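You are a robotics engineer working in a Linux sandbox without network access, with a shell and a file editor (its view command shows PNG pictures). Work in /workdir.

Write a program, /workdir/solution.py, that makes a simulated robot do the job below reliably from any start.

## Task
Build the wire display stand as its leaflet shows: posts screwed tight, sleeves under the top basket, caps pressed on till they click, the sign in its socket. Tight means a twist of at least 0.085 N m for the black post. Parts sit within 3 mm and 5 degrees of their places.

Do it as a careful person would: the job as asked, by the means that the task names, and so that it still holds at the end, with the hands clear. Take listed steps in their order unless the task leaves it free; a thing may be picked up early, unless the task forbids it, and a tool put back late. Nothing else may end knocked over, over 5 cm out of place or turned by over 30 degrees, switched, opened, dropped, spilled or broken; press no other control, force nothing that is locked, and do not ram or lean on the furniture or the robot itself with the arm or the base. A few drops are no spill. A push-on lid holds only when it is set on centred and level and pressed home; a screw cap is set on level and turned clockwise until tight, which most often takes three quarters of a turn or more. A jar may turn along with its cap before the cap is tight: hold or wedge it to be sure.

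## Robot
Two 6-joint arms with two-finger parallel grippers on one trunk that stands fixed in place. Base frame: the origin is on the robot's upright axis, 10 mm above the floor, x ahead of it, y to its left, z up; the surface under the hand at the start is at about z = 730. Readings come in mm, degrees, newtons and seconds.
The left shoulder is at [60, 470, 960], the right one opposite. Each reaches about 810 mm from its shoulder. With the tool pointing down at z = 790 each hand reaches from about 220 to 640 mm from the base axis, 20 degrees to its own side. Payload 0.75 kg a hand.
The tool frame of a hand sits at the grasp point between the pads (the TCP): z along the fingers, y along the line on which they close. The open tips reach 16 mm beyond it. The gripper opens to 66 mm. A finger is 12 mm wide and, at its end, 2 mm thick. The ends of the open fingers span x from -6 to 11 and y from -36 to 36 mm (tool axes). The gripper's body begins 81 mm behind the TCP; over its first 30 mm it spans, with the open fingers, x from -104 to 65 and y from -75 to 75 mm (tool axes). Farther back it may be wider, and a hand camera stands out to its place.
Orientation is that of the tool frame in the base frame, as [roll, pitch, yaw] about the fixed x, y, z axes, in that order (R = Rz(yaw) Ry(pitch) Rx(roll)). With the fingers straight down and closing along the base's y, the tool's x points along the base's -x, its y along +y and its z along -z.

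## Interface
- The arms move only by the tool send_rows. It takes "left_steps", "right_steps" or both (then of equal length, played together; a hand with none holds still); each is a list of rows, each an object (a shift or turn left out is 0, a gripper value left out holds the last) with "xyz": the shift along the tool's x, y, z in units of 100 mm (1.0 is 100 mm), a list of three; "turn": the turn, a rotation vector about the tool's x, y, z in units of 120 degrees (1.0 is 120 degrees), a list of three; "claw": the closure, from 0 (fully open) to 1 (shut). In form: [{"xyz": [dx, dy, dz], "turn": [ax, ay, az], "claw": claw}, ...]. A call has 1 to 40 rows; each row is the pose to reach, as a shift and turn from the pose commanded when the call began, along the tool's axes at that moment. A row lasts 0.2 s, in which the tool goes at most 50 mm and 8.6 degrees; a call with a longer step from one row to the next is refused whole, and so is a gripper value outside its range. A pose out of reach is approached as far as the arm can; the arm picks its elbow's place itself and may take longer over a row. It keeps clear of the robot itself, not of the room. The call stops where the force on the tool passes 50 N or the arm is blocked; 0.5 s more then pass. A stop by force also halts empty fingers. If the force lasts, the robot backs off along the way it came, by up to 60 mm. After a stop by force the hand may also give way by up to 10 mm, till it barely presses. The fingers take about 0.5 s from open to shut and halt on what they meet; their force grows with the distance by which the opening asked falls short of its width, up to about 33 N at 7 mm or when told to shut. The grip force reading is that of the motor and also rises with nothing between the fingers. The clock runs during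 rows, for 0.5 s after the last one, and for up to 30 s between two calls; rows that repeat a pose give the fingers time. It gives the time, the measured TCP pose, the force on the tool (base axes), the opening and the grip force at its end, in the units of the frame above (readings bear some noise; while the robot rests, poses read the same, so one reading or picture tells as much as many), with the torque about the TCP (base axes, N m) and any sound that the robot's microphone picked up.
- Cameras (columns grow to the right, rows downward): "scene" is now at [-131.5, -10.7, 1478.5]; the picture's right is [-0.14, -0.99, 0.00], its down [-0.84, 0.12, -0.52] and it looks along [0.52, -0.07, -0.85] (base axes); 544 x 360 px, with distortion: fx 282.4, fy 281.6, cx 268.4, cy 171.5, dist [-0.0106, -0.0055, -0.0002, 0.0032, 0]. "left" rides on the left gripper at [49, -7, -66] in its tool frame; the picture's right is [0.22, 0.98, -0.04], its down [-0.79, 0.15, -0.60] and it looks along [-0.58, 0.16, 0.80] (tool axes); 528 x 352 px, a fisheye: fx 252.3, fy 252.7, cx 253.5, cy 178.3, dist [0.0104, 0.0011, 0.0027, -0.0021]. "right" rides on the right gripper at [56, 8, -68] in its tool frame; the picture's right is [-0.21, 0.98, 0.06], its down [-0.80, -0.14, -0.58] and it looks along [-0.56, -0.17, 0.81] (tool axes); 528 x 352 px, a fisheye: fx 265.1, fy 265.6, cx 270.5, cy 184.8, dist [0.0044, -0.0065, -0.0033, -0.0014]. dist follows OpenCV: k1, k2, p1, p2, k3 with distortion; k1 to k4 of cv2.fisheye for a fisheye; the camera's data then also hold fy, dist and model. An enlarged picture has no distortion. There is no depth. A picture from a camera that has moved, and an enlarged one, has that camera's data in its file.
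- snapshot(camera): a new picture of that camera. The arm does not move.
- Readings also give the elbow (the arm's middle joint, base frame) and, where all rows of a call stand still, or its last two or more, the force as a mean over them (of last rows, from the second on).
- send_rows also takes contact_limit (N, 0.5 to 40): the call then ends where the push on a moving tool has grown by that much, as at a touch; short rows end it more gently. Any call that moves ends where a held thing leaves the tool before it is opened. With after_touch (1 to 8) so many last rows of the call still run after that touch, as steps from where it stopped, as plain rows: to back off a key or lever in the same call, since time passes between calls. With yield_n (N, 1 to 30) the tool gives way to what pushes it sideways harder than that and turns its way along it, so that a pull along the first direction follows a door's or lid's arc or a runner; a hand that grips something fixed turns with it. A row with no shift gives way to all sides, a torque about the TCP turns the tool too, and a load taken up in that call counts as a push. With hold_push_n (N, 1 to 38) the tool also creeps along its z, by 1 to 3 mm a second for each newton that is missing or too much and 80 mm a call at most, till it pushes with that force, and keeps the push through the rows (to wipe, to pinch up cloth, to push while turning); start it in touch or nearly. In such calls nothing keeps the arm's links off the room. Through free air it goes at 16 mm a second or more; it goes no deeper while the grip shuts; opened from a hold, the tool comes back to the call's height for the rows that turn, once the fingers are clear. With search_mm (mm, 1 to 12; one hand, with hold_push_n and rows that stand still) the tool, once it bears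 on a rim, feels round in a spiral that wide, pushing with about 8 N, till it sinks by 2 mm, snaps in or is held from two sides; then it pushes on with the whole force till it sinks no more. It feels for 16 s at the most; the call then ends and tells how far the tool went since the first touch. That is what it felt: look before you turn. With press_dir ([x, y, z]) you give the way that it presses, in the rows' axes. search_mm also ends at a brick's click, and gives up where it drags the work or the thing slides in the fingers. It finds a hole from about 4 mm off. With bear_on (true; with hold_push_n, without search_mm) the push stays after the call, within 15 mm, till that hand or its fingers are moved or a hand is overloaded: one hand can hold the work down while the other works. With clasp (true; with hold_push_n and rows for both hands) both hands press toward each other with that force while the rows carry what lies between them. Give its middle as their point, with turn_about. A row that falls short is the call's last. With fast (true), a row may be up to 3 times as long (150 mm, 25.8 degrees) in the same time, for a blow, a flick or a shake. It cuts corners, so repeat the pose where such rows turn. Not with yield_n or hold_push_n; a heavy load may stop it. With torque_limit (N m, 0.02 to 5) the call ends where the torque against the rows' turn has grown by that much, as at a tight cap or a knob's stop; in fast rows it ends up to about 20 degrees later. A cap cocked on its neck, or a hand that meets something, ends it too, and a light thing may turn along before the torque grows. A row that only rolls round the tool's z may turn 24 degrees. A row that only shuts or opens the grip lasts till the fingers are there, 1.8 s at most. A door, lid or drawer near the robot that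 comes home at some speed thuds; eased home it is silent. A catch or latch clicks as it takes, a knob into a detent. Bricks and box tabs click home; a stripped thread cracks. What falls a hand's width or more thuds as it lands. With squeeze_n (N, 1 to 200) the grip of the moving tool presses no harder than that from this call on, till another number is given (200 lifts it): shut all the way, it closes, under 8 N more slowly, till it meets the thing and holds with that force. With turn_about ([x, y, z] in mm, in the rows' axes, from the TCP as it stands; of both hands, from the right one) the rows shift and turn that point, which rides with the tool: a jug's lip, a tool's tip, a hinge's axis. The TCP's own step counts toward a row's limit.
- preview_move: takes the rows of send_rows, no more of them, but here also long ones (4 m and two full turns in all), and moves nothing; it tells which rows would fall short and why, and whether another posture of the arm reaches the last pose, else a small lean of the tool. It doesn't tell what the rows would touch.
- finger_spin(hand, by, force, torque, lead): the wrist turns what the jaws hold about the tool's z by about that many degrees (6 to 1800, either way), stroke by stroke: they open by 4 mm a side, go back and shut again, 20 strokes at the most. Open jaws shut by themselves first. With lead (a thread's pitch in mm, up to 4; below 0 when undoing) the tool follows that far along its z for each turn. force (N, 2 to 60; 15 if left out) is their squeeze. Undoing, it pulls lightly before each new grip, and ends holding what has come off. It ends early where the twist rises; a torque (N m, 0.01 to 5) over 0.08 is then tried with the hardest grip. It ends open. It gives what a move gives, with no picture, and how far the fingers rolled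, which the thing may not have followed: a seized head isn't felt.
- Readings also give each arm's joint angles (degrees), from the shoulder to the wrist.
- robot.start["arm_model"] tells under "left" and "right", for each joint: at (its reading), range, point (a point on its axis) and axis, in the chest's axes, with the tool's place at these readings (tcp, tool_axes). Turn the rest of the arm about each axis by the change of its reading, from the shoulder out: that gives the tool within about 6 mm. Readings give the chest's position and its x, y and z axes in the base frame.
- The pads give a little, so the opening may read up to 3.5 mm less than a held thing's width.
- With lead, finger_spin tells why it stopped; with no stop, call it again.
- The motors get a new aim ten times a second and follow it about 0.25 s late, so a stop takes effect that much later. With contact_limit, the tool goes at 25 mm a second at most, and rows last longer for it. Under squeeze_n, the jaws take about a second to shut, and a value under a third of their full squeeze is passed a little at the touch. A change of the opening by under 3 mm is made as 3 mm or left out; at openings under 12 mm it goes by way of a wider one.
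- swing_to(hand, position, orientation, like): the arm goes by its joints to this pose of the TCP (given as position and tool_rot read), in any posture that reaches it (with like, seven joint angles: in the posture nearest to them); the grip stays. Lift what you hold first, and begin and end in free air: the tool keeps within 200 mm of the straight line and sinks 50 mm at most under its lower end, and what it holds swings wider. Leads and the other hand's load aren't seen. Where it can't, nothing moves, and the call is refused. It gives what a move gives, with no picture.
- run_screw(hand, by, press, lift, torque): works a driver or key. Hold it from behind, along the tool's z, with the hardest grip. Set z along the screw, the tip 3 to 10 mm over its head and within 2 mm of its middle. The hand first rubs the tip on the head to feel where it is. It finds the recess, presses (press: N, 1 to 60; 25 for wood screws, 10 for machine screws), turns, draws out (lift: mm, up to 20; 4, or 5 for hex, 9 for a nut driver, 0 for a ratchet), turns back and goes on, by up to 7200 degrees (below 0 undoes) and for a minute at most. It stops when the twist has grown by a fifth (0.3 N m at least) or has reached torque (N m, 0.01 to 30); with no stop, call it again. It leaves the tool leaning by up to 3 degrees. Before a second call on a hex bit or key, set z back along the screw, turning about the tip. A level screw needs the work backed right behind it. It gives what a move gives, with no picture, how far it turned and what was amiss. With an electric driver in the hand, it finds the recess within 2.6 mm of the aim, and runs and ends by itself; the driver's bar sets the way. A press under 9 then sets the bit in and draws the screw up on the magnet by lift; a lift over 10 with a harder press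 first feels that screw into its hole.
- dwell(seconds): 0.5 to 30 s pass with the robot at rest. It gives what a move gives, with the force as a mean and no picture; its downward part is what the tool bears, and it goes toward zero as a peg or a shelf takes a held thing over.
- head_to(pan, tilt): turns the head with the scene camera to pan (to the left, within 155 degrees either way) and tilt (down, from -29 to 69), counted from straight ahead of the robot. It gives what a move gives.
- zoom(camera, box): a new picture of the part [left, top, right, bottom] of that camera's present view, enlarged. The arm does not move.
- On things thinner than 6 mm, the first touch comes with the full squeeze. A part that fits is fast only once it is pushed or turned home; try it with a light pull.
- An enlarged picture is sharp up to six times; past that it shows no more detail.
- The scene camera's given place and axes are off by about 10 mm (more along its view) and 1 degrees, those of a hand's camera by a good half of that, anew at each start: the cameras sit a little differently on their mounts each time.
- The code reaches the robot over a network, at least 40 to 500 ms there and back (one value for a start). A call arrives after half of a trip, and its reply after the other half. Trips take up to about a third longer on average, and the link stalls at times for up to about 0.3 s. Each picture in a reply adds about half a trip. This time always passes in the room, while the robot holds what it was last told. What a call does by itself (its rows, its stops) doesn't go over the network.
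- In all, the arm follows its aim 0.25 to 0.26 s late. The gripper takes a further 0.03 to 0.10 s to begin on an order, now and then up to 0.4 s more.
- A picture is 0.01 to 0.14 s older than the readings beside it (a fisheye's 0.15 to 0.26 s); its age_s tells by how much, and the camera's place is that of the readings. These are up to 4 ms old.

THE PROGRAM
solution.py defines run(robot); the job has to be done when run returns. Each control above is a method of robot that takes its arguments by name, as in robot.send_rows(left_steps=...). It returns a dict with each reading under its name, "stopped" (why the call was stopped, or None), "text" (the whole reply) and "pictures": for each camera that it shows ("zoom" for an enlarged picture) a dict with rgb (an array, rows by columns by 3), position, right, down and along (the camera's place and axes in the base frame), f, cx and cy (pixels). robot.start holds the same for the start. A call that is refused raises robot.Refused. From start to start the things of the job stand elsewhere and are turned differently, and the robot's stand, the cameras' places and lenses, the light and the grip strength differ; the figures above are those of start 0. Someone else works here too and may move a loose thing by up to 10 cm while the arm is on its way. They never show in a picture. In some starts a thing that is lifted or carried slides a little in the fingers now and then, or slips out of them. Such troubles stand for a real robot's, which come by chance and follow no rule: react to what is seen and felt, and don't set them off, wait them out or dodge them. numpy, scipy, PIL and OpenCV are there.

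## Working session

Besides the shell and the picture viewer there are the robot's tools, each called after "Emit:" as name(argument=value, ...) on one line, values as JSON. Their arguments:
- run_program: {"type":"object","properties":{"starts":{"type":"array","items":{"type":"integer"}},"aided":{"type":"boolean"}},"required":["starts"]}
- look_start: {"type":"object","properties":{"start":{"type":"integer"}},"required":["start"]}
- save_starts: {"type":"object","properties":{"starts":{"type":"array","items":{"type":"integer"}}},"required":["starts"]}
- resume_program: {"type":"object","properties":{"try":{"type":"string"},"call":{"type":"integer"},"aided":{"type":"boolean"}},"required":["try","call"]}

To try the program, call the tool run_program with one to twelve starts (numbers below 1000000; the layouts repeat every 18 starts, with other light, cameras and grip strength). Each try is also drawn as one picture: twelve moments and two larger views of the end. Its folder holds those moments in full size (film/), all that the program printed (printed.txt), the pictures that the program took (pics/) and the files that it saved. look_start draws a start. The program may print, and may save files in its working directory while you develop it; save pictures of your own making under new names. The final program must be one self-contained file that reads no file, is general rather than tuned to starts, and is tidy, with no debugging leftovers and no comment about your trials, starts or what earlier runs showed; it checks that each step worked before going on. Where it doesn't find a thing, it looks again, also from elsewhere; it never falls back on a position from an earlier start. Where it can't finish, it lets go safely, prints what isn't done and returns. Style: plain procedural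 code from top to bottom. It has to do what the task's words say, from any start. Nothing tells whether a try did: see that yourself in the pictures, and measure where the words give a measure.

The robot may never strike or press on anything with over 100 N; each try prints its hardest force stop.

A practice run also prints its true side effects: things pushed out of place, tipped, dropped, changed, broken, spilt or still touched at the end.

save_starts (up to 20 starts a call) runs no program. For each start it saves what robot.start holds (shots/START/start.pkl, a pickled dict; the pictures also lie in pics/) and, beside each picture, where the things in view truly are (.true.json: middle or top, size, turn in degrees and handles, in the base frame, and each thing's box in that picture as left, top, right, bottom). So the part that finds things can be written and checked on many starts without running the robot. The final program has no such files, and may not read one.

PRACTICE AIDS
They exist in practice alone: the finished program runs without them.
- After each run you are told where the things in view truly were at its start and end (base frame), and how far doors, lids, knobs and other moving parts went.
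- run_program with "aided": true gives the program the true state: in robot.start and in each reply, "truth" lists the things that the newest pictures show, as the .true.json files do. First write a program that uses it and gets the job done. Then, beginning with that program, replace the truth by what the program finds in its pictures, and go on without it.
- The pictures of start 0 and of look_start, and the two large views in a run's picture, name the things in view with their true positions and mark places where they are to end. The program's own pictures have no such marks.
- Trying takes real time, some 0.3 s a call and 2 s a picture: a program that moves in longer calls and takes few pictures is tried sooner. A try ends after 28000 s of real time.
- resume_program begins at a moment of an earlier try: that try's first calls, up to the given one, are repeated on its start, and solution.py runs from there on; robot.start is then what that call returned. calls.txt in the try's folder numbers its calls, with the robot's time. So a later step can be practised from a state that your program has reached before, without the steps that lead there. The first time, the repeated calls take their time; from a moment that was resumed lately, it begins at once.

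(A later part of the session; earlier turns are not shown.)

```bash
cd /workdir && sed -n 303,375p src/skills.py && cat src/space.py && cat tmp/v5.py && cat tmp/off.py
```

```text
def put(job, hand, spots):
    """Set the load down, the basket on the base and any other on the table, and see where it stands."""
    thing, base = job[hand]["load"], job["base"]
    kind = thing["kind"]
    park(job, OTHER[hand])
    look(job, [hand], [thing], outer_points(job, carried(job, hand)))
    place = inverse(base["pose"]) @ stance_for(job, hand, spots, LIFT[kind], obstacles(job))
    come_above(job, hand, base["pose"] @ place @ inverse(thing["held"]), LIFT[kind])
    check_grip(job, hand)
    things = [thing] + [base] * (kind == "basket")
    unsettle(base, (0.2, 0.2, 0.7), (2, 2, 1))
    if not look(job, [hand], things, outer_points(job, carried(job, hand)))[1:].all() and not job["attempt"]:
        raise Trouble("the base is not where it was")
    spot = base["pose"] @ place
    tool = spot @ inverse(thing["held"])
    slide_to(job, hand, shift(16 * UP) @ tool)
    settle(job, hand, shift(15 * UP) @ tool, within=2.0, height=4.0, tries=4)
    glide(job, hand, shift(-1.5 * UP) @ tool, 2.5, learn=False)
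    let_go(job, hand, "parked" if kind == "basket" else "loose")
    thing.update(pose=spot, doubt=doubt_of((1.0, 1.0, 2.0), (3, 3, 1.5)))
    rise(job, hand, LIFT[kind])
    if not look(job, [hand], [thing], outer_points(job, thing))[0] and kind != "sign":
        raise Trouble("the %s does not stand where it was put" % kind)


def empty_hands(job):
    """Put down what a hand still holds."""
    for hand in HANDS:
        thing = job[hand]["load"]
        if thing and thing["kind"] in ROUND:
            prisms = obstacles(job) + later_obstacles(job, thing["kind"])
            spots, room = table_spots(job, thing["kind"], grid(np.arange(320, 600, 28), np.arange(-400, 460, 28), (0,)), prisms)
            put(job, hand, spots[room > min(25, room.max() - 10)])
        elif thing:
            put(job, hand, job["base"]["pose"] @ job["parking"] if thing is job["basket"] else thing["home"])


def drag_by(job, thing, way):
    """Slide the board or the holder a little along the table, by a part that stands in it. Returns how far that part went."""
    kind = thing["kind"]
    tools = thing["pose"] @ twins_of(kind)[:, None] @ inverse(holds_of(job, kind)[0])
    costs = np.array([hold_costs(job, hand, kind, thing["pose"], obstacles(job, [thing]))
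                      + hold_costs(job, hand, kind, shift(way) @ thing["pose"], obstacles(job, things_of(job, kind)))
                      - 12 * (tools[..., :3, 1] @ unit(way)) ** 2 for hand in HANDS])
    if costs.min() == np.inf:
        raise Trouble("no hand can push the %s aside" % kind)
    side, twin, hold = np.unravel_index(costs.argmin(), costs.shape)
    hand = HANDS[side]
    take_hold(job, hand, thing, tools[twin, hold])
    job[hand]["load"], thing["state"] = None, "loose"
    start = true_tool(job, hand)
    glide(job, hand, shift(way + UP) @ start, 3.0, learn=False)
    settle(job, hand, shift(way + UP) @ start, within=2.5, height=3.0, tries=2)
    went = pose_gap(true_tool(job, hand), start)[:3] * [1, 1, 0]
    thing["pose"] = shift(went) @ thing["pose"]
    set_grip(job, hand, OPENING[kind])
    rise(job, hand, LIFT[kind])
    return went


# ---------------------------------------------------------------- putting parts on the stand

PROBE = {"post": 6.0, "sleeve": 6.0, "cap": 5.0, "basket": 8.0, "sign": 5.0}
SEARCH_STEP = {"post": 0.7, "sleeve": 0.55, "cap": 0.5, "basket": 1.0, "sign": 0.3}
LEVER = {"basket": 1.5, "sign": 0.15}
SIGN_PLAY = doubt_of((3.5, 1.0, 1.0), (1.0, 0.7, 2.0), shift(-9 * UP))
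MOST_OVERHANG = 2.8
SHOULDER_DOWN = np.eye(6)[1]
LOOSE_HOLD = 21.0
PROOF_TWIST = 0.095     # N m that a post has to stand; 0.085 are asked


def watch(job, hand, thing, target, drop):


# ---------------------------------------------------------------- keeping clear of things

# Balls (x, y, z, radius) that cover one finger, from its pad outward, and the rest of the hand.
FINGER_BALLS = np.array([[0, 1, 13, 3], [5, 1, 13, 3], [-1, 2.5, 6, 4], [6, 2.5, 6, 4], [-3, 4, -2, 5], [8, 4, -2, 5],
                         [-5, 6, -12, 6.5], [9, 6, -12, 6.5], [-8, 10, -25, 9], [10, 10, -25, 9],
                         [-11, 16, -42, 13], [12, 16, -42, 13], [-13, 20, -62, 18], [13, 20, -62, 18]])
HAND_BALLS = np.vstack([grid((-6, 6), (-61, -44, -27, 27, 44, 61), (-89,), (16,)), grid((-15, 15), (-12, 12), (-96,), (22,)),
                        [[-88, -8, -115, 32], [-88, 8, -115, 32], [-50, 0, -135, 25], [42, 0, -110, 16],
                         [0, 0, -125, 40], [0, 0, -160, 38], [0, 0, -200, 38]]])
JOINT_TRAVEL = np.array([9.0, 9.0, 7.0, 3.0, 4.5, 2.5])     # mm that the hand goes for a degree of each joint


def prism(centre, yaw, half, rounding, bottom, top):
    """An upright obstacle whose ground plan is a rectangle, widened all round by the rounding."""
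    return [centre[0], centre[1], np.cos(np.radians(yaw)), np.sin(np.radians(yaw)), *half, rounding, bottom, top]


def ball_gaps(balls, prisms):
    """Distance of each ball from the nearest prism."""
    x, y, z, radius = np.moveaxis(balls, -1, 0).astype(np.float32)
    gap = np.full(x.shape, 1000.0, np.float32)
    for cx, cy, c, s, half_x, half_y, rounding, bottom, top in np.float32(prisms):
        along = np.maximum(np.abs(c * (x - cx) + s * (y - cy)) - half_x, 0)
        across = np.maximum(np.abs(c * (y - cy) - s * (x - cx)) - half_y, 0)
        beside = np.maximum(np.sqrt(along ** 2 + across ** 2) - rounding, 0)
        beyond = np.maximum(np.maximum(bottom - z, z - top), 0)
        gap = np.minimum(gap, np.sqrt(beside ** 2 + beyond ** 2))
    return gap - radius


def placed_balls(frame, balls):
    centres = apply(frame, balls[:, :3])
    return np.concatenate([centres, np.broadcast_to(balls[:, 3:], centres.shape[:-1] + (1,))], -1)


def hand_balls(job, hand, opening=None):
    """Balls that cover a hand, in the tool's frame: as it is now with its load, or empty at a given opening."""
    arm = job[hand]
    finger = FINGER_BALLS + [0, (arm["width"] if opening is None else opening) / 2, 0, 0]
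    camera = np.append(apply(arm["mount"], [0, 0, -9.0]), 15.0)
    balls = [finger, finger * [1, -1, 1, 1], HAND_BALLS, [camera, (camera + [42, 0, -110, 11]) / 2]]
    if opening is None and arm["load"]:
        balls.append(placed_balls(arm["load"]["held"], thing_balls(job, arm["load"]["kind"])))
    return np.vstack(balls)


def arm_balls(hand, q, balls):
    tool, points, _ = chain(hand, q)
    share = np.linspace(0.15, 1.0, 7)[:, None]
    fore = points[..., 3:4, :] * (1 - share) + points[..., 2:3, :] * share
    return np.concatenate([placed_balls(tool, balls), np.insert(fore, 3, 38.0, axis=-1)], -2)


def clearance(job, hand, q, balls, prisms):
    """Least distance of an arm at joint angles q from the prisms."""
    return ball_gaps(arm_balls(hand, q, balls), prisms).min(-1)


def gap_to_other_arm(job, hand, q, balls, drop=0.0):
    """Least distance of an arm at joint angles q from the other one, which may yet come down by the given drop."""
    mine = arm_balls(hand, q, balls).astype(np.float32)
    gap = np.full(mine.shape[:-1], 1000.0)
    for ball in arm_balls(OTHER[hand], true_joints(job, OTHER[hand]), hand_balls(job, OTHER[hand])).astype(np.float32):
        x, y, z = np.moveaxis(mine[..., :3] - ball[:3], -1, 0)
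        gap = np.minimum(gap, np.sqrt(x ** 2 + y ** 2 + (z - np.clip(z, -drop, 0)) ** 2) - ball[3])
    return (gap - mine[..., 3]).min(-1) - 10.0


def free_room(job, hand, q, balls, prisms):
    return np.minimum(clearance(job, hand, q, balls, prisms), gap_to_other_arm(job, hand, q, balls))


def waypoints(hand, ends, count, chance):
    """Postures by chance round the way between two, and right above both, in the order of the detour that they make."""
    spread = np.array([12, 12, 15, 25, 25, 30]) * chance.uniform(0.2, 2.0, (count, 1))
    between = ends[0] + (ends[1] - ends[0]) * np.clip(chance.uniform(-0.3, 1.3, (count, 1)), 0, 1)
    between += spread * (chance.normal(size=(count, 6)) - [0, 1, 0.3, 0, 0, 0])
    tools, rises = forward(hand, ends)[np.arange(count) % 2], chance.uniform(0.15, 1, (count, 1)) ** 2
    above = pose(rot_of(15 * rises * chance.normal(size=(count, 3))) @ tools[:, :3, :3],
                 tools[:, :3, 3] + 250 * rises * chance.normal(UP, 0.25, (count, 3)))
    q = np.vstack([np.clip(between, JOINT_LOW, JOINT_HIGH), joints_for(hand, above[:count // 3])])
    q = q[(np.abs(q[:, 4]) > 10) & (q[:, 2] < 142) & (forward(hand, q)[:, 0, 3] > 190)]
    return q[np.argsort(length((q[:, None] - ends) * JOINT_TRAVEL).sum(1))]


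def route(job, hand, goal):
    """Joint angles to pass, one after the other, on a clear way to the goal."""
    ends, balls, prisms = np.array([true_joints(job, hand), goal]), hand_balls(job, hand), obstacles(job)

    def gaps(q):
        return np.stack([clearance(job, hand, q, balls, prisms), gap_to_other_arm(job, hand, q, balls)], -1)

    def is_clear(first, last):
        qs = np.linspace(first, last, 3 + int(length((last - first) * JOINT_TRAVEL) / 12))
        heights = forward(hand, qs)[:, 2, 3]
        needed = np.min(at_ends - 1.0 + length((qs[:, None] - ends) * JOINT_TRAVEL)[..., None] * margin / 240, axis=1)
        too_heavy = last[1] < first[1] - 1 and burden(job, hand, qs[-len(qs) // 2:])[:, 1].max() > SHOULDER_STRENGTH
        return heights.min() > min(heights[0], heights[-1]) - 30 and not too_heavy and np.all(gaps(qs) >= np.minimum(needed, margin))

    at_ends = gaps(ends)
    for count, margin in ((150, 20.0), (400, 12.0), (900, 6.0)):
        if is_clear(*ends):
            return [goal]
        nodes = waypoints(hand, ends, count, job["chance"])
        nodes = np.vstack([ends, nodes[(gaps(nodes).min(-1) > margin + 6) & (burden(job, hand, nodes)[:, 1] < SHOULDER_STRENGTH)]])
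        links, groups = np.zeros((len(nodes),) * 2), np.arange(len(nodes))
        for new in range(2, len(nodes)):
            spans = length((nodes[:new] - nodes[new]) * JOINT_TRAVEL)
            for old in {0, 1, *np.argsort(spans)[:4]}:
                pair = [new, old] if groups[old] == groups[1] else [old, new]
                if groups[0] != groups[1] and groups[old] != groups[new] and is_clear(*nodes[pair]):
                    links[old, new], groups[groups == groups[new]] = spans[old], groups[old]
        if groups[0] == groups[1]:
            onward, path = dijkstra(links, directed=False, indices=1, return_predecessors=True)[1], [0]
            while path[-1] != 1:
                path.append(onward[path[-1]])
                if len(path) > 2 and is_clear(nodes[path[-3]], nodes[path[-1]]):
                    del path[-2]
            return nodes[path[1:]]
    job["goal"] = hand, goal  #dev
    mark(job, "route-%d" % job["robot"].n)  #dev
    raise Trouble("the %s arm finds no clear way" % hand)
from off import *
job=load_job('055_start193',None,False); print([m for m in job['ex']['marks'] if 'post' in m])
job=load_job('055_start193','post0',False); state_at(job,450)
post=min(things_of(job,'post'),key=lambda p:length(p['pose'][:2,3]-true_tool(job,'left')[:2,3]))
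t=truth_at(job,448,'black post'); print([x['centre'] for x in t],[x['centre'] for x in truth_at(job,453,'black post')])
post['pose']=post['pose']@shift([1.8,1.5,0])
held=inverse(true_tool(job,'left'))@post['pose']; z0=true_tool(job,'left')[2,3]
state_at(job,453); print(true_tool(job,'left')[2,3]-z0)
job['left']['load']=post; post.update(state='held',held=held); carried(job,'left')
pic=job['pic'](453); ims=[]
for dz in (0,-4,-8,-12,-16,-20):
    pic['dbg']=[]
    f=measure(job,pic,dict(post,pose=post['pose']@shift(dz*UP)),doubt_of((1,3,1),(1.5,0.7,1.5),shift(-pads_of('post'))@held))
    print(dz,f['share'],f['count'],(inverse(post['pose'])@f['pose'])[:3,3]); ims.append(overlay(pic,1))
for lv in (((1.2,5,1.2),(3,.7,3)),((1.2,14,1.2),(8,.7,8)),((1.2,5,1.2),(2,.7,8))):
    f=measure(job,pic,post,doubt_of(*lv,held)); print(lv,f['share'],f['count'],(inverse(post['pose'])@f['pose'])[:3,3])
save(ims[2:],4,w=400)
import os; os.environ['OMP_NUM_THREADS']='1'
import sys,pickle,zlib,glob,time,json
sys.path.insert(0,'/workdir')
import devtools, lib
from lib import *
from PIL import Image
np.set_printoptions(suppress=True,linewidth=200,precision=2,legacy='1.25')
lib.note=lambda job,*a: print(*['%.2f'%w if isinstance(w,(float,np.floating)) else w for w in a]) if job.get('verbose',1) else None
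def load_job(run,mark=None,views=True):
    d=glob.glob(f'/workdir/runs/{run}')[0]
    ex=pickle.load(open(d+'/extra.pkl','rb'))
    n,blob=ex['marks'][mark or list(ex['marks'])[-1]]
    job=pickle.loads(zlib.decompress(blob)); job['views']=[]; job['n']=n
    for h in HANDS: job[h]['lens']['rgb']=np.zeros(job[h]['lens']['shape'],np.uint8)
    log,files=devtools.load(run)
    job['log']=log; job['ex']=ex
    def pic(k):
        p=dict(ex['pics'][k]); p.setdefault('other arm',np.zeros((0,4))); p['rgb']=devtools.rgb(files[k]); return locate_camera(job,p)
    job['pic']=pic
    if views: job['views']=[pic(k) for k,p in ex['pics'].items() if p.get('model')=='fisheye' and k<=n]
    return job
def truths(job,upto=None):
    out=[]
    for n,name,kw,r in job['log']:
        if upto and n>upto: break
        for t in r.get('truth') or []:
            if 'centre' in t and not any(o['name']==t['name'] and np.allclose(o['centre'],t['centre'],atol=3) for o in out): out.append(t)
    return out
def save(ims,cols=3,name='/workdir/tmp/s.png',w=None):
    ims=[np.dstack([i]*3) if i.ndim==2 else i for i in ims]
    ims=[np.clip(i*255,0,255).astype(np.uint8) if i.dtype!=np.uint8 else i for i in ims]
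    if w: ims=[cv2.resize(i,(w,int(i.shape[0]*w/i.shape[1])),interpolation=cv2.INTER_AREA) for i in ims]
    h=max(i.shape[0] for i in ims); w=max(i.shape[1] for i in ims)
    W=np.zeros((h*((len(ims)+cols-1)//cols),w*cols,3),np.uint8)
    for j,i in enumerate(ims): W[j//cols*h:,j%cols*w:][:i.shape[0],:i.shape[1]]=i
    Image.fromarray(W).save(name)
def overlay(p,last=None):
    im=p['rgb'].copy()
    for px,good,sw in p.get('dbg',[])[-(last or 99):]:
        for q,g in zip(px,good): cv2.circle(im,(int(q[0]*8),int(q[1]*8)),8,(0,255,0) if g else (255,0,255),-1,shift=3)
    cv2.putText(im,'%d %s'%(p['n'],p['hand'][0]),(4,20),0,0.7,(255,255,0),2)
    return im
NAMES={'base':'stand base','basket':'top basket','sign':'price sign','post':'black post','sleeve':'tapered sleeve','cap':'post cap'}
def check(job,T):
    o={}
    for t in job['things']:
        c=np.array([u['centre'][:2] for u in T if u['name']==NAMES[t['kind']]]); d=t['pose'][:2,3]-c; o.setdefault(t['kind'],[]).append(d[np.argmin(length(d))])
    return ' '.join('%s%s'%(k,np.round(length(np.array(v))).astype(int)) for k,v in o.items())
def draw_plan(job,k=0.55,extra=()):
    W,H=int(1200*k),int(540*k); im=np.full((H,W,3),255,np.uint8)
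    px=lambda p:(int((660-p[1])*k),int((790-p[0])*k))
    for sy in (470,-470): cv2.circle(im,px((60,sy)),int(568*k),(0,200,0),1)
    cv2.polylines(im,[np.array([px(apply(job['corner'],p)) for p in ([600,0,0],[0,0,0],[0,1200,0])])],False,(0,0,255),1)
    def dp(p,col):
        cx,cy,c,s,hx,hy,r,b,t=p
        if hx==0: cv2.circle(im,px((cx,cy)),int(r*k),col,-1)
        else: cv2.polylines(im,[np.array([px((cx+c*hx*a-s*hy*b,cy+s*hx*a+c*hy*b)) for a,b in ((1,1),(1,-1),(-1,-1),(-1,1))])],True,col,1)
    for p in [q for f in job['fixtures'] for q in fixture_prisms(f)]: dp(p,(220,140,0))
    for t in job['things']:
        for p in thing_prisms(job,t['kind'],t['pose']): dp(p,{'cap':(255,0,0),'sleeve':(150,150,150),'sign':(255,0,0),'basket':(200,0,200)}.get(t['kind'],(0,0,0)))
    for kind,fr,col in extra:
        for p in thing_prisms(job,kind,fr): dp(p,col)
    cv2.rectangle(im,(0,0),(W-1,H-1),(0,0,0),1)
    return im

def state_at(job,n):
    """arms' readings as at call n"""
    for k,name,kw,r in job['log']:
        if n-12<=k<=n and 'left_position' in r: note_readings(job,r)
def truth_at(job,n,w):
    return [ts for k,_,_,r in job['log'] if k<=n for ts in [[t for t in r.get('truth') or [] if w in t['name']]] if ts][-1]
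lib.mark=lambda *a:None
```

```bash
cd /workdir && sed -n '/^def measure/,/^def /p' src/vis.py && sed -n '/^def viewpoints/,/^def /p;/^def face/,/^def /p;/^def askance_cost/,/^def /p' src/calib.py src/*.py | head -120; grep -n '^def ' src/vis.py src/calib.py
```

```text
def measure(job, pic, thing, doubt):
    """Fit a thing to a picture near where it is thought to be, leaving out what stands in front of it.

    The base is fitted together with the black parts that are fast on it.
    """
    def distance(one):
        return length(outer_points(job, one).mean(0) - pic["pose"][:3, 3]) - 100 * (one["state"] == "held")

    rods, lines = shape_of(job, thing["kind"])
    joined = [part for part in things_of(job, "post", "basket") if part["state"] == "fitted" and thing is job["base"]]
    for part in joined:
        rods = np.vstack([rods, moved(inverse(thing["pose"]) @ part["pose"], rods_of(job, part["kind"]))])
    in_front = [other for other in things_of(job, "basket", *WANTED) if not any(other is one for one in joined + [thing])
                and other["state"] != "lost" and distance(other) < distance(thing) + 150 * (thing["kind"] not in WANTED)]
    hidden = covered_by(job, pic, in_front)
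    image = tints(pic) if thing["kind"] in WANTED else tints(pic).max(-1)
    frame = inverse(pic["pose"]) @ thing["pose"]
    paint = np.reshape([points * job["scale"] for points, face in PAINT.get(thing["kind"], [])
                        if frame[:3, :3] @ face @ unit(apply(frame, points.mean(0))) < -0.25], (-1, 3))
    edge_on = thing["kind"] == "sign" and not len(paint)
    if edge_on:
        (rods, lines), paint = shape_of(job, "plate"), WHITE_EDGE * job["scale"]
        hidden &= ~silhouette(pic, shape_of(job, "ridge"), frame) if job[pic["hand"]]["load"] is thing else 255
    starts = [search_shape(pic, image, (rods, lines), paint, "white" if edge_on else "red", frame, doubt, hidden)]
    if thing["kind"] not in WANTED:
        starts.append(frame)
        if doubt[3, 3] > 12 and (thing is job["base"] or thing["state"] != "fitted"):
            starts.append(search_level(pic, rods_of(job, thing["kind"]), starts[0], 30, 6, hidden))
    fits = [fit_shape(pic, image, (rods, lines), frame, doubt, (6, 4, 2.5, 1.5, 1.5), hidden, start) for start in starts]
    fit = fits[np.argmax([fit["share"] - handicap for fit, handicap in zip(fits, (0.0, 0.02, 0.05))])]
    if thing["kind"] == "sign" and not edge_on and paint_share(pic, apply(fit["pose"], paint), "red", hidden) < 0.5:
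        fit["share"] = 0.0
    return dict(fit, pose=pic["pose"] @ fit["pose"], sure=not edge_on)
def viewpoints(job, hand, target, distances, rolls=(0,), margin=22.0, ignore=()):
    """Joint angles from which a hand's camera has the target in clear sight, and the camera's places there."""
    heading, tilt, roll, distance = grid(np.arange(-60, 61, 15), np.arange(-20, 61, 10), rolls, distances).T
    rots = tool_rot(bearing(hand, target) + heading, tilt, roll)
    cameras = target - distance[:, None] * (rots @ CLEAR_SIGHT)
    q = joints_for(hand, pose(rots, cameras - rots @ job[hand]["mount"][:3, 3]))
    good = (np.abs(q[:, 4]) > 12) & (q[:, 2] < 142)
    q, cameras = q[good], cameras[good]
    good = free_room(job, hand, q, hand_balls(job, hand), obstacles(job)) > margin
    if job["surveyed"]:
        sight = target + unit(cameras - target)[:, None] * np.arange(30.0, min(distances), 8.0)[:, None]
        seen = good & (ball_gaps(np.insert(sight, 3, 0.0, axis=-1), obstacles(job, ignore)).min(-1) > 8)
        good = seen if seen.any() else good
    return q[good], cameras[good]


def variety(job, shape):
def askance_cost(cameras, things):
    """How much a sign among these things shows only its edge to cameras at these places."""
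    return sum(10 * np.maximum(0.6 - np.abs(unit(apply(inverse(thing["pose"]), cameras) - 50 * UP)[:, 1]), 0)
               for thing in things if thing["kind"] == "sign")


def face(job, hand, target, distances=(200, 250, 300, 360, 440), avoid=(), things=()):
def face(job, hand, target, distances=(200, 250, 300, 360, 440), avoid=(), things=()):
    """Turn a hand's camera on a point, from steeply above if it can, and from elsewhere than the places to avoid."""
    q, cameras = viewpoints(job, hand, target, distances, (-60, 0, 60), ignore=things)
    if not len(q):
        raise Trouble("the %s hand finds no place to look from" % hand)
    cost = length(cameras - target) / 100 - 4 * unit(cameras - target)[:, 2] + length(q - true_joints(job, hand)) / 120
    cost += askance_cost(cameras, things) + variety(job, len(q))
    for place in avoid:
        cost += 4 * np.exp(-length(unit(cameras - target) - unit(place - target)) ** 2 / 0.15)
    travel(job, hand, q[np.argmin(cost)])
    return cameras[np.argmin(cost)]


def search_shelf(pic, rods, frames, hidden, blurs):
def viewpoints(job, hand, target, distances, rolls=(0,), margin=22.0, ignore=()):
    """Joint angles from which a hand's camera has the target in clear sight, and the camera's places there."""
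    heading, tilt, roll, distance = grid(np.arange(-60, 61, 15), np.arange(-20, 61, 10), rolls, distances).T
    rots = tool_rot(bearing(hand, target) + heading, tilt, roll)
    cameras = target - distance[:, None] * (rots @ CLEAR_SIGHT)
    q = joints_for(hand, pose(rots, cameras - rots @ job[hand]["mount"][:3, 3]))
    good = (np.abs(q[:, 4]) > 12) & (q[:, 2] < 142)
    q, cameras = q[good], cameras[good]
    good = free_room(job, hand, q, hand_balls(job, hand), obstacles(job)) > margin
    if job["surveyed"]:
        sight = target + unit(cameras - target)[:, None] * np.arange(30.0, min(distances), 8.0)[:, None]
        seen = good & (ball_gaps(np.insert(sight, 3, 0.0, axis=-1), obstacles(job, ignore)).min(-1) > 8)
        good = seen if seen.any() else good
    return q[good], cameras[good]


def variety(job, shape):
def askance_cost(cameras, things):
    """How much a sign among these things shows only its edge to cameras at these places."""
    return sum(10 * np.maximum(0.6 - np.abs(unit(apply(inverse(thing["pose"]), cameras) - 50 * UP)[:, 1]), 0)
               for thing in things if thing["kind"] == "sign")


def face(job, hand, target, distances=(200, 250, 300, 360, 440), avoid=(), things=()):
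def face(job, hand, target, distances=(200, 250, 300, 360, 440), avoid=(), things=()):
    """Turn a hand's camera on a point, from steeply above if it can, and from elsewhere than the places to avoid."""
    q, cameras = viewpoints(job, hand, target, distances, (-60, 0, 60), ignore=things)
    if not len(q):
        raise Trouble("the %s hand finds no place to look from" % hand)
    cost = length(cameras - target) / 100 - 4 * unit(cameras - target)[:, 2] + length(q - true_joints(job, hand)) / 120
    cost += askance_cost(cameras, things) + variety(job, len(q))
    for place in avoid:
        cost += 4 * np.exp(-length(unit(cameras - target) - unit(place - target)) ** 2 / 0.15)
    travel(job, hand, q[np.argmin(cost)])
    return cameras[np.argmin(cost)]


def search_shelf(pic, rods, frames, hidden, blurs):
src/vis.py:9:def middle_pixel(pic):
src/vis.py:13:def project(pic, points):
src/vis.py:25:def rays(pic, pixels):
src/vis.py:37:def pixels_of(pic, points):
src/vis.py:41:def sample(image, pixels, outside=None):
src/vis.py:51:def disc(radius):
src/vis.py:55:def hidden_pixels(pic, mount):
src/vis.py:69:def locate_camera(job, pic):
src/vis.py:81:def take_picture(job, hand, points=None, least=45):
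src/vis.py:100:def tints(pic):
src/vis.py:112:def is_red(colours, least):
src/vis.py:119:def moved(frame, rods):
src/vis.py:123:def circle_axes(rods):
src/vis.py:129:def silhouette(pic, shape, frame, fine=1):
src/vis.py:147:def outline(pic, rods):
src/vis.py:178:def contour_pixels(pic, points, tangents, normals):
src/vis.py:187:def visible_outline(pic, shape, frame, hidden):
src/vis.py:209:def find_edges(pic, image, points, tangents, normals, reach, contrast=0.03):
src/vis.py:230:def fit_shape(pic, image, shape, frame, doubt, reaches, hidden=None, start=None):
src/vis.py:267:def motion_in(frame):
src/vis.py:273:def doubt_of(degrees, millimetres, frame=np.eye(4)):
src/vis.py:278:def paint_share(pic, points, colour, hidden):
src/vis.py:286:def search_shape(pic, image, shape, paint, colour, frame, doubt, hidden):
src/vis.py:313:def search_level(pic, rods, frame, reach, swing, hidden):
src/vis.py:335:def covered_by(job, pic, things):
src/vis.py:343:def measure(job, pic, thing, doubt):
src/calib.py:9:def park(job, hand):
src/calib.py:19:def viewpoints(job, hand, target, distances, rolls=(0,), margin=22.0, ignore=()):
src/calib.py:35:def variety(job, shape):
src/calib.py:40:def askance_cost(cameras, things):
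src/calib.py:46:def face(job, hand, target, distances=(200, 250, 300, 360, 440), avoid=(), things=()):
src/calib.py:59:def search_shelf(pic, rods, frames, hidden, blurs):
src/calib.py:79:def fit_shelf(job, pic, kind, frame, reaches=(5, 3, 2, 1.5, 1.5), hidden=None, freedom=1.0):
src/calib.py:84:def shelves_in(job, pic):
src/calib.py:109:def use_unknowns(job, unknowns):
src/calib.py:119:def sighting_slopes(job, hand, kind, q, gravity, way):
src/calib.py:136:def solve_unknowns(job, first_guess, sightings):
src/calib.py:156:def find_shelves(job):
src/calib.py:179:def calibrate(job):
```

```bash
cd /workdir && sed -n 50,100p src/vis.py && sed -n 230,312p src/vis.py && sed -n 1,18p src/calib.py; grep -v '  fit' runs/055_start193/notes.txt | sed -n '/post0/,$p' | head -40
```

```text
def disc(radius):
    return cv2.getStructuringElement(cv2.MORPH_ELLIPSE, (2 * int(radius) + 1,) * 2)


def hidden_pixels(pic, mount):
    """Mask of the hand's own fingers and of the fisheye's dark corners."""
    mask = np.zeros(pic["rgb"].shape[:2], np.uint8)
    if pic.get("model") == "fisheye":
        mask = cv2.circle(mask + 255, (int(pic["cx"]), int(pic["cy"])), 262, 0, -1)
    for side in (1, -1):
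        for first, last in zip(FINGER_SECTIONS, FINGER_SECTIONS[1:]):
            points = [[x, side * (pic["width"] / 2 + y), z] for z, least, most, *ys in np.linspace(first, last, 6)
                      for x in np.linspace(least, most, 4) for y in ys]
            pixels = np.round(project(pic, apply(inverse(mount), points))).astype(np.int32)
            cv2.fillConvexPoly(mask, cv2.convexHull(pixels), 255)
    return cv2.dilate(mask, disc(1 + pic["f"] / 150))


def locate_camera(job, pic):
    arm = job[pic["hand"]]
    pic["tool"] = forward(pic["hand"], pic["q"] + joint_errors(arm["errors"], pic["gravity"], pic["way"]))
    pic["pose"] = pic["tool"] @ arm["mount"]
    pic["hidden"] = hidden_pixels(pic, arm["mount"])
    for ball in placed_balls(inverse(pic["pose"]), pic["other arm"]):
        if ball[2] > 1.5 * ball[3]:
            pixels = project(pic, ball[:3] + 1.15 * ball[3] * unit(grid(*[(-1, 0, 1)] * 3)))
            cv2.fillConvexPoly(pic["hidden"], cv2.convexHull(np.round(pixels).astype(np.int32)), 255)
    return pic


def take_picture(job, hand, points=None, least=45):
    """A picture from a hand's camera: the whole view, or enlarged round the given points."""
    arm = job[hand]
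    rest(job)
    if points is None:
        pic = job["robot"].snapshot(camera=hand)["pictures"][hand]
    else:
        size = np.array(arm["lens"]["rgb"].shape[1::-1])
        pixels = project(arm["lens"], apply(inverse(true_tool(job, hand) @ arm["mount"]), np.reshape(points, (-1, 3))))
        pixels = np.clip(pixels, 0, size)
        half = np.clip(np.ptp(pixels, axis=0).max() / 2 + 12, least, 140)
        middle = np.clip((pixels.min(0) + pixels.max(0)) / 2, half + np.array([30, 0]), size - half - [30, 0])
        pic = job["robot"].zoom(camera=hand, box=[int(v) for v in (*(middle - half), *(middle + half))])["pictures"]["zoom"]
    pic["n"] = job["robot"].n  #dev
    other = OTHER[hand]
    pic["other arm"] = arm_balls(other, true_joints(job, other), hand_balls(job, other, job[other]["width"]))
    return locate_camera(job, dict(pic, hand=hand, **{key: arm[key] for key in ("q", "way", "gravity", "width")}))


def tints(pic):
def fit_shape(pic, image, shape, frame, doubt, reaches, hidden=None, start=None):
    """Move a shape from its expected pose (frame, in the camera's) till its contours lie on the image's edges.

    doubt is the covariance of that pose: turns, then shifts, in the shape's own axes. Returns the pose
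    found, what the picture alone tells of it (an inverse covariance), and how many points found their edge.
    """
    expected, frame = frame, frame if start is None else start
    trust = np.linalg.inv(doubt)
    blur = max(0.5, pic["f"] / length(frame[:3, 3]) * 0.12)
    for turn, reach in enumerate(reaches):
        if turn in (0, len(reaches) - 2):
            points, tangents, normals = visible_outline(pic, shape, frame, pic["hidden"] if hidden is None else hidden)
            if len(points) < 10:
                return {"pose": expected, "told": np.zeros((6, 6)), "share": 0.0, "count": 0}
            local = apply(inverse(frame), points), tangents @ frame[:3, :3], normals @ frame[:3, :3]
        planes, found = find_edges(pic, image, apply(frame, local[0]), local[1] @ frame[:3, :3].T,
                                   local[2] @ frame[:3, :3].T, max(reach, 3 * blur))
        swell = 0.0
        for spread in np.maximum(reach * np.array([0.7, 0.4, 0.25]), blur):
            error = np.sum(planes * apply(frame, local[0]), axis=1) + swell
            weight = found / (1 + (error / spread) ** 2) ** 2 / (1 + 4 * spread ** 2)
            turned = planes @ frame[:3, :3]
            slopes = np.hstack([np.radians(np.cross(local[0], turned)), turned, np.ones((len(error), 1))])
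            told, pull = slopes.T @ (slopes * weight[:, None]), slopes.T @ (weight * error)
            told[6, 6] += 2.0 / blur ** 2
            change = inverse(expected) @ frame
            pull += np.append(trust @ np.append(vector_of(change[:3, :3]), change[:3, 3]), 2.0 / blur ** 2 * swell)
            step = -np.linalg.solve(told + np.pad(trust, (0, 1)), pull)
            frame = frame @ pose(rot_of(step[:3]), step[3:6])
            swell += step[6]
    good = found * (np.abs(np.sum(planes * apply(frame, local[0]), axis=1) + swell) < 1.6 * blur)
    pic.setdefault("dbg", []).append((project(pic, apply(frame, local[0])), good > 0, swell))  #dev
    pic["close"] = np.mean(found * np.exp(-((np.sum(planes * apply(frame, local[0]), axis=1) + swell) / 0.9) ** 2))  #dev
    return {"pose": frame, "told": told[:6, :6] - np.outer(told[:6, 6], told[6, :6]) / told[6, 6],
            "share": good.mean(), "count": good.sum()}


def motion_in(frame):
    """The matrix that carries a small turn and shift over into the axes of the given frame."""
    back = frame[:3, :3].T
    return np.block([[back, np.zeros((3, 3))], [back @ np.radians(np.cross(np.eye(3), frame[:3, 3])).T, back]])


def doubt_of(degrees, millimetres, frame=np.eye(4)):
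    """Covariance of a thing's pose from turns and shifts of the axes in which it has the given frame."""
    return motion_in(frame) * np.append(np.broadcast_to(degrees, 3), np.broadcast_to(millimetres, 3)) ** 2.0 @ motion_in(frame).T


def paint_share(pic, points, colour, hidden):
    """The share of these points, in the camera's frame, that show white, or red or pink; those that are hidden count half."""
    pixels = project(pic, points)
    colours = sample(tints(pic), pixels)
    shown = is_red(colours, 0.3) if colour == "red" else np.clip(colours[..., 1] - 0.9, 0, 1)
    return np.where(sample(hidden, pixels, 255) < 100, shown, 0.5).mean(-1)


def search_shape(pic, image, shape, paint, colour, frame, doubt, hidden):
    """Among poses that the doubt allows, the one whose contours lie best on edges and whose paint best on its colour."""
    chance = np.random.default_rng(3)
    points, _, normals = visible_outline(pic, shape, frame, hidden if image.ndim == 2 else np.zeros_like(hidden))
    if len(points) < 10:
        return frame
    some = chance.permutation(len(points))[:160]
    gain = pic["f"] / np.median(length(points))
    points, normals = apply(inverse(frame), points[some]), normals[some] @ frame[:3, :3]
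    slopes = np.hstack([np.radians(np.cross(points, normals)), normals])
    spread = np.sqrt(np.mean(np.sum(slopes @ doubt * slopes, axis=1)))
    root, best = np.linalg.cholesky(doubt), np.zeros((20, 6))
    for width in 1.2 * 0.5 ** np.arange(max(1, np.log2(spread / 0.12))):
        gap = np.clip(0.35 * width * spread, 1.5 / gain, 2.5 + 1.5 / gain)
        smooth = cv2.GaussianBlur(image, (0, 0), 0.6 * gap * gain)
        draws = np.vstack([best, np.repeat(best, 30, axis=0) + width * chance.normal(size=(600, 6))])
        frames = frame @ pose(rot_of((draws @ root.T)[:, :3]), (draws @ root.T)[:, 3:])
        outer, inner = (project(pic, apply(frames, points + side * gap * normals)) for side in (1, -1))
        rise = sample(smooth, outer) - sample(smooth, inner)
        strength = np.tanh((length(rise) if rise.ndim == 3 else 2 * rise) / 0.6)
        scores = np.where(sample(hidden, inner, 255) < 100, strength, 0.2).mean(-1) - 0.004 * np.sum(draws ** 2, axis=1)
        if len(paint):
            scores += 0.7 * paint_share(pic, apply(frames, paint), colour, hidden)
        best = draws[np.argsort(-scores)[:20]]
    return frames[np.argmax(scores)]




# ---------------------------------------------------------------- looking

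CLEAR_SIGHT = unit([-0.37, 0.0, 0.93])      # from the camera, in the tool's axes: past the fingertips
PARKED = np.array([30.0, -30.0, 130.0, 0.0, 55.0, 0.0])


def park(job, hand):
    """Draw an arm back from the table, rolling the hand if its load needs the room."""
    now = true_joints(job, hand)
    if np.abs(now - PARKED)[:5].max() > 8:
        q = PARKED + np.outer(np.arange(-120, 121, 30), np.eye(6)[5])
        room = np.minimum(free_room(job, hand, q, hand_balls(job, hand), obstacles(job)), 60)
        ahead = arm_balls(hand, q, hand_balls(job, hand))[..., 0].max(-1) * bool(job[hand]["load"])
        travel(job, hand, q[np.argmax(room - np.abs(q[:, 5]) / 10 - ahead / 10)])


362 MARK has-post0
382 probe post 0 [ 0.42 -0.14  1.35] [-1.1   0.37 -6.55] [-9.3  9.3  0.9]
385 seen [-0.18  0.09 -6.21] [-0.15  0.14 -0.1 ]
390 placed post [0.26 2.87 0.64]
390 MARK on-post0
397 steady right [inf] 48.42 9.30
404 stroke 0 [ 0.19  0.83 -1.33] True -131.89 [0.08] [-0.89 -1.18  1.29]
415 stroke 1 [ 0.55 -0.29 -0.55] True -131.97 [0.04] [ 0.21 -0.74  0.67]
422 stroke 2 [ 0.07 -0.33  0.34] True -132.07 [0.02] [ 0.23 -0.3   1.09]
430 stop stopped in row 26 (left hand): the torque grew by the amount asked; the commanded pose is now the measured one
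433 stroke 3 [-0.77  0.17 -0.68] False -32.20 [-0.15  0.09  0.26  0.21] [ 0.36 -1.46 -0.47]
438 screwed [0.69 0.33 0.13]
438 MARK post0
438 fetch post 3 left 0.17 8.00
449 close in post [ 0.15 -0.68  0.22]
450 grip left post 14.40 [-0.29 -0.   -0.18]
451 MARK has-post3
471 probe post 0 [-0.11  0.59  2.76] [3.52 4.18 2.47] [-3.7  5.2  8. ]
481 probe post 1 [ 0.62 -0.43  3.44] [3.83 4.32 3.1 ] [-3.9  4.9 10.4]
488 probe post 2 [-0.42 -0.65  2.15] [2.37 2.43 2.22] [-3.9  5.1  8.8]
496 probe post 3 [0.76 1.1  2.98] [4.42 4.42 2.55] [-4.3  5.5  7.9]
503 probe post 4 [-1.47 -0.48  3.59] [1.62 2.74 3.2 ] [-3.5  5.   9.3]
511 probe post 5 [ 1.13 -0.32  3.51] [4.52 3.17 3.25] [-1.8  3.   8.6]
523 probe post 6 [0.49 1.34 2.85] [2.45 3.67 1.15] [-3.1  4.7  6.7]
531 probe post 7 [-0.7  -1.67  2.17] [-2.29 -1.85 -7.42] [-5.2  6.5 -2.6]
534 seen [-3.64 -4.59 -2.86] [1.7  1.08 0.57]
544 probe post 8 [1.94 0.02 3.27] [4.73 2.91 1.44] [-3.8  5.1  8. ]
551 probe post 9 [-1.88  0.98  3.29] [1.3  5.03 0.55] [-3.4  4.8  6.3]
562 probe post 10 [ 0.06 -2.42  2.78] [-1.08 -2.45 -8.4 ] [-4.5  5.8 -0.9]
565 seen [-2.81 -6.14 -2.53] [1.63 1.32 0.07]
572 probe post 11 [0.73 2.5  4.07] [4.69 7.25 3.47] [-3.1  4.  10.2]
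579 probe post 12 [-2.34 -1.06  4.  ] [-2.43 -0.11 -4.36] [-4.4  6.6  1.5]
582 seen [-3.97 -1.6  -4.1 ] [1.2  0.61 0.02]
587 TROUBLE fit_part > insert > see <run_path>.Trouble: the post or the stand is not to be seen where it should be
597 shelf base 0.71 [ 0.07  0.2  -0.69 -0.05 -0.35 -0.19]
602 shelf basket 0.68 [ 0.87  1.6   0.86 -0.4   0.24 -1.03]
611 identify post [0.22] [343.78  91.88 794.49] 2.17
665 found sign [0.71, 0.23, 0.22, 0.15, 0.14, 0.3, 0.27, 0.27] [0.91 0.89 0.09 0.   0.   0.15 0.   0.   0.   0.   0.   0.   0.   0.  ]
665 found post [0.6, 0.56, 0.48, 0.29, 0.61, 0.24, 0.23, 0.22, 0.2] [0.69 0.74 0.42 0.67 0.51 0.39 0.45 0.3  0.18 0.32 0.41]
665 found sleeve [0.73, 0.7, 0.69, 0.64, 0.41, 0.38, 0.36, 0.31] [0.78 0.75 0.72 0.75 0.73 0.75 0.64 0.76 0.   0.22 0.   0.  ]
```

```bash
cd /workdir && grep -E '^(45[0-9]|46[0-9]|47[0-5]) ' runs/055_start193/notes.txt | head -40; grep -n 'LOOK_GAP\s*=' src/*.py; cd tmp && cat ov.py | head -30
```

```text
450 grip left post 14.40 [-0.29 -0.   -0.18]
451 MARK has-post3
453   fit 453 post 0.56 129 [ 0.02 -1.48  0.04] [ 2.03 -0.25 -6.11]
461   fit 460 post 0.53 91 [ 0.25 -3.09  0.1 ] [ 3.89  0.43 -1.41]
461   fit 460 base 0.88 352 [ 0.22 -0.17 -0.04] [ 0.33 -0.87 -0.13]
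461   fit 461 post 0.45 12 [-2.09 -9.05  0.06] [24.94 -5.62 -9.53]
461   fit 461 base 0.70 509 [ 0.28  0.2  -0.12] [-0.42 -1.09  2.76]
465   fit 464 post 0.49 97 [ 0.18 -0.04  0.01] [ 0.38  0.33 -1.08]
465   fit 464 base 0.89 344 [ 0.04 -0.07  0.05] [-0.57  0.35 -1.04]
465   fit 465 post 0.55 21 [-0.86  0.51  0.16] [-2.23 -3.51 -0.1 ]
465   fit 465 base 0.70 507 [ 0.06  0.24 -0.02] [-0.74 -0.16  2.16]
471 probe post 0 [-0.11  0.59  2.76] [3.52 4.18 2.47] [-3.7  5.2  8. ]
475   fit 474 post 0.52 100 [0.64 1.71 0.  ] [-3.43  1.35 -2.91]
475   fit 474 base 0.90 347 [ 0.1  -0.07  0.06] [-0.    0.02 -0.22]
475   fit 475 post 0.83 33 [ 0.19  4.57 -0.05] [-12.1    0.41  -0.63]
475   fit 475 base 0.71 510 [0.28 0.34 0.01] [-0.2  -0.55  2.75]
src/plan.py:14:LOOK_GAP = 18.0
"""ov.py cols w RUN:id,id ... -> overlays"""
from off import *
ims=[]
for a in sys.argv[3:]:
    run,ids=a.split(':'); run=os.path.basename(glob.glob('/workdir/runs/%s*'%run)[0]) if '_' not in run else run
    ex=pickle.load(open('/workdir/runs/%s/extra.pkl'%run,'rb')); log,files=devtools.load(run)
    ids=[k for k in ex['pics'] if int(ids.split('-')[0])<=k<=int(ids.split('-')[1])] if '-' in ids else ids.split(',')
    for k in ids:
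        raw=str(k).endswith('r'); k=int(str(k).rstrip('r'))
        p=dict(ex['pics'][k],rgb=devtools.rgb(files[k]))
        if raw: p['dbg']=[]
        ims.append(overlay(p))
save(ims,int(sys.argv[1]),w=int(sys.argv[2]))
```

```bash
cd /workdir/tmp && python ov.py 3 400 055_start193:453r,460r,461r
```

```text
(no output)
```

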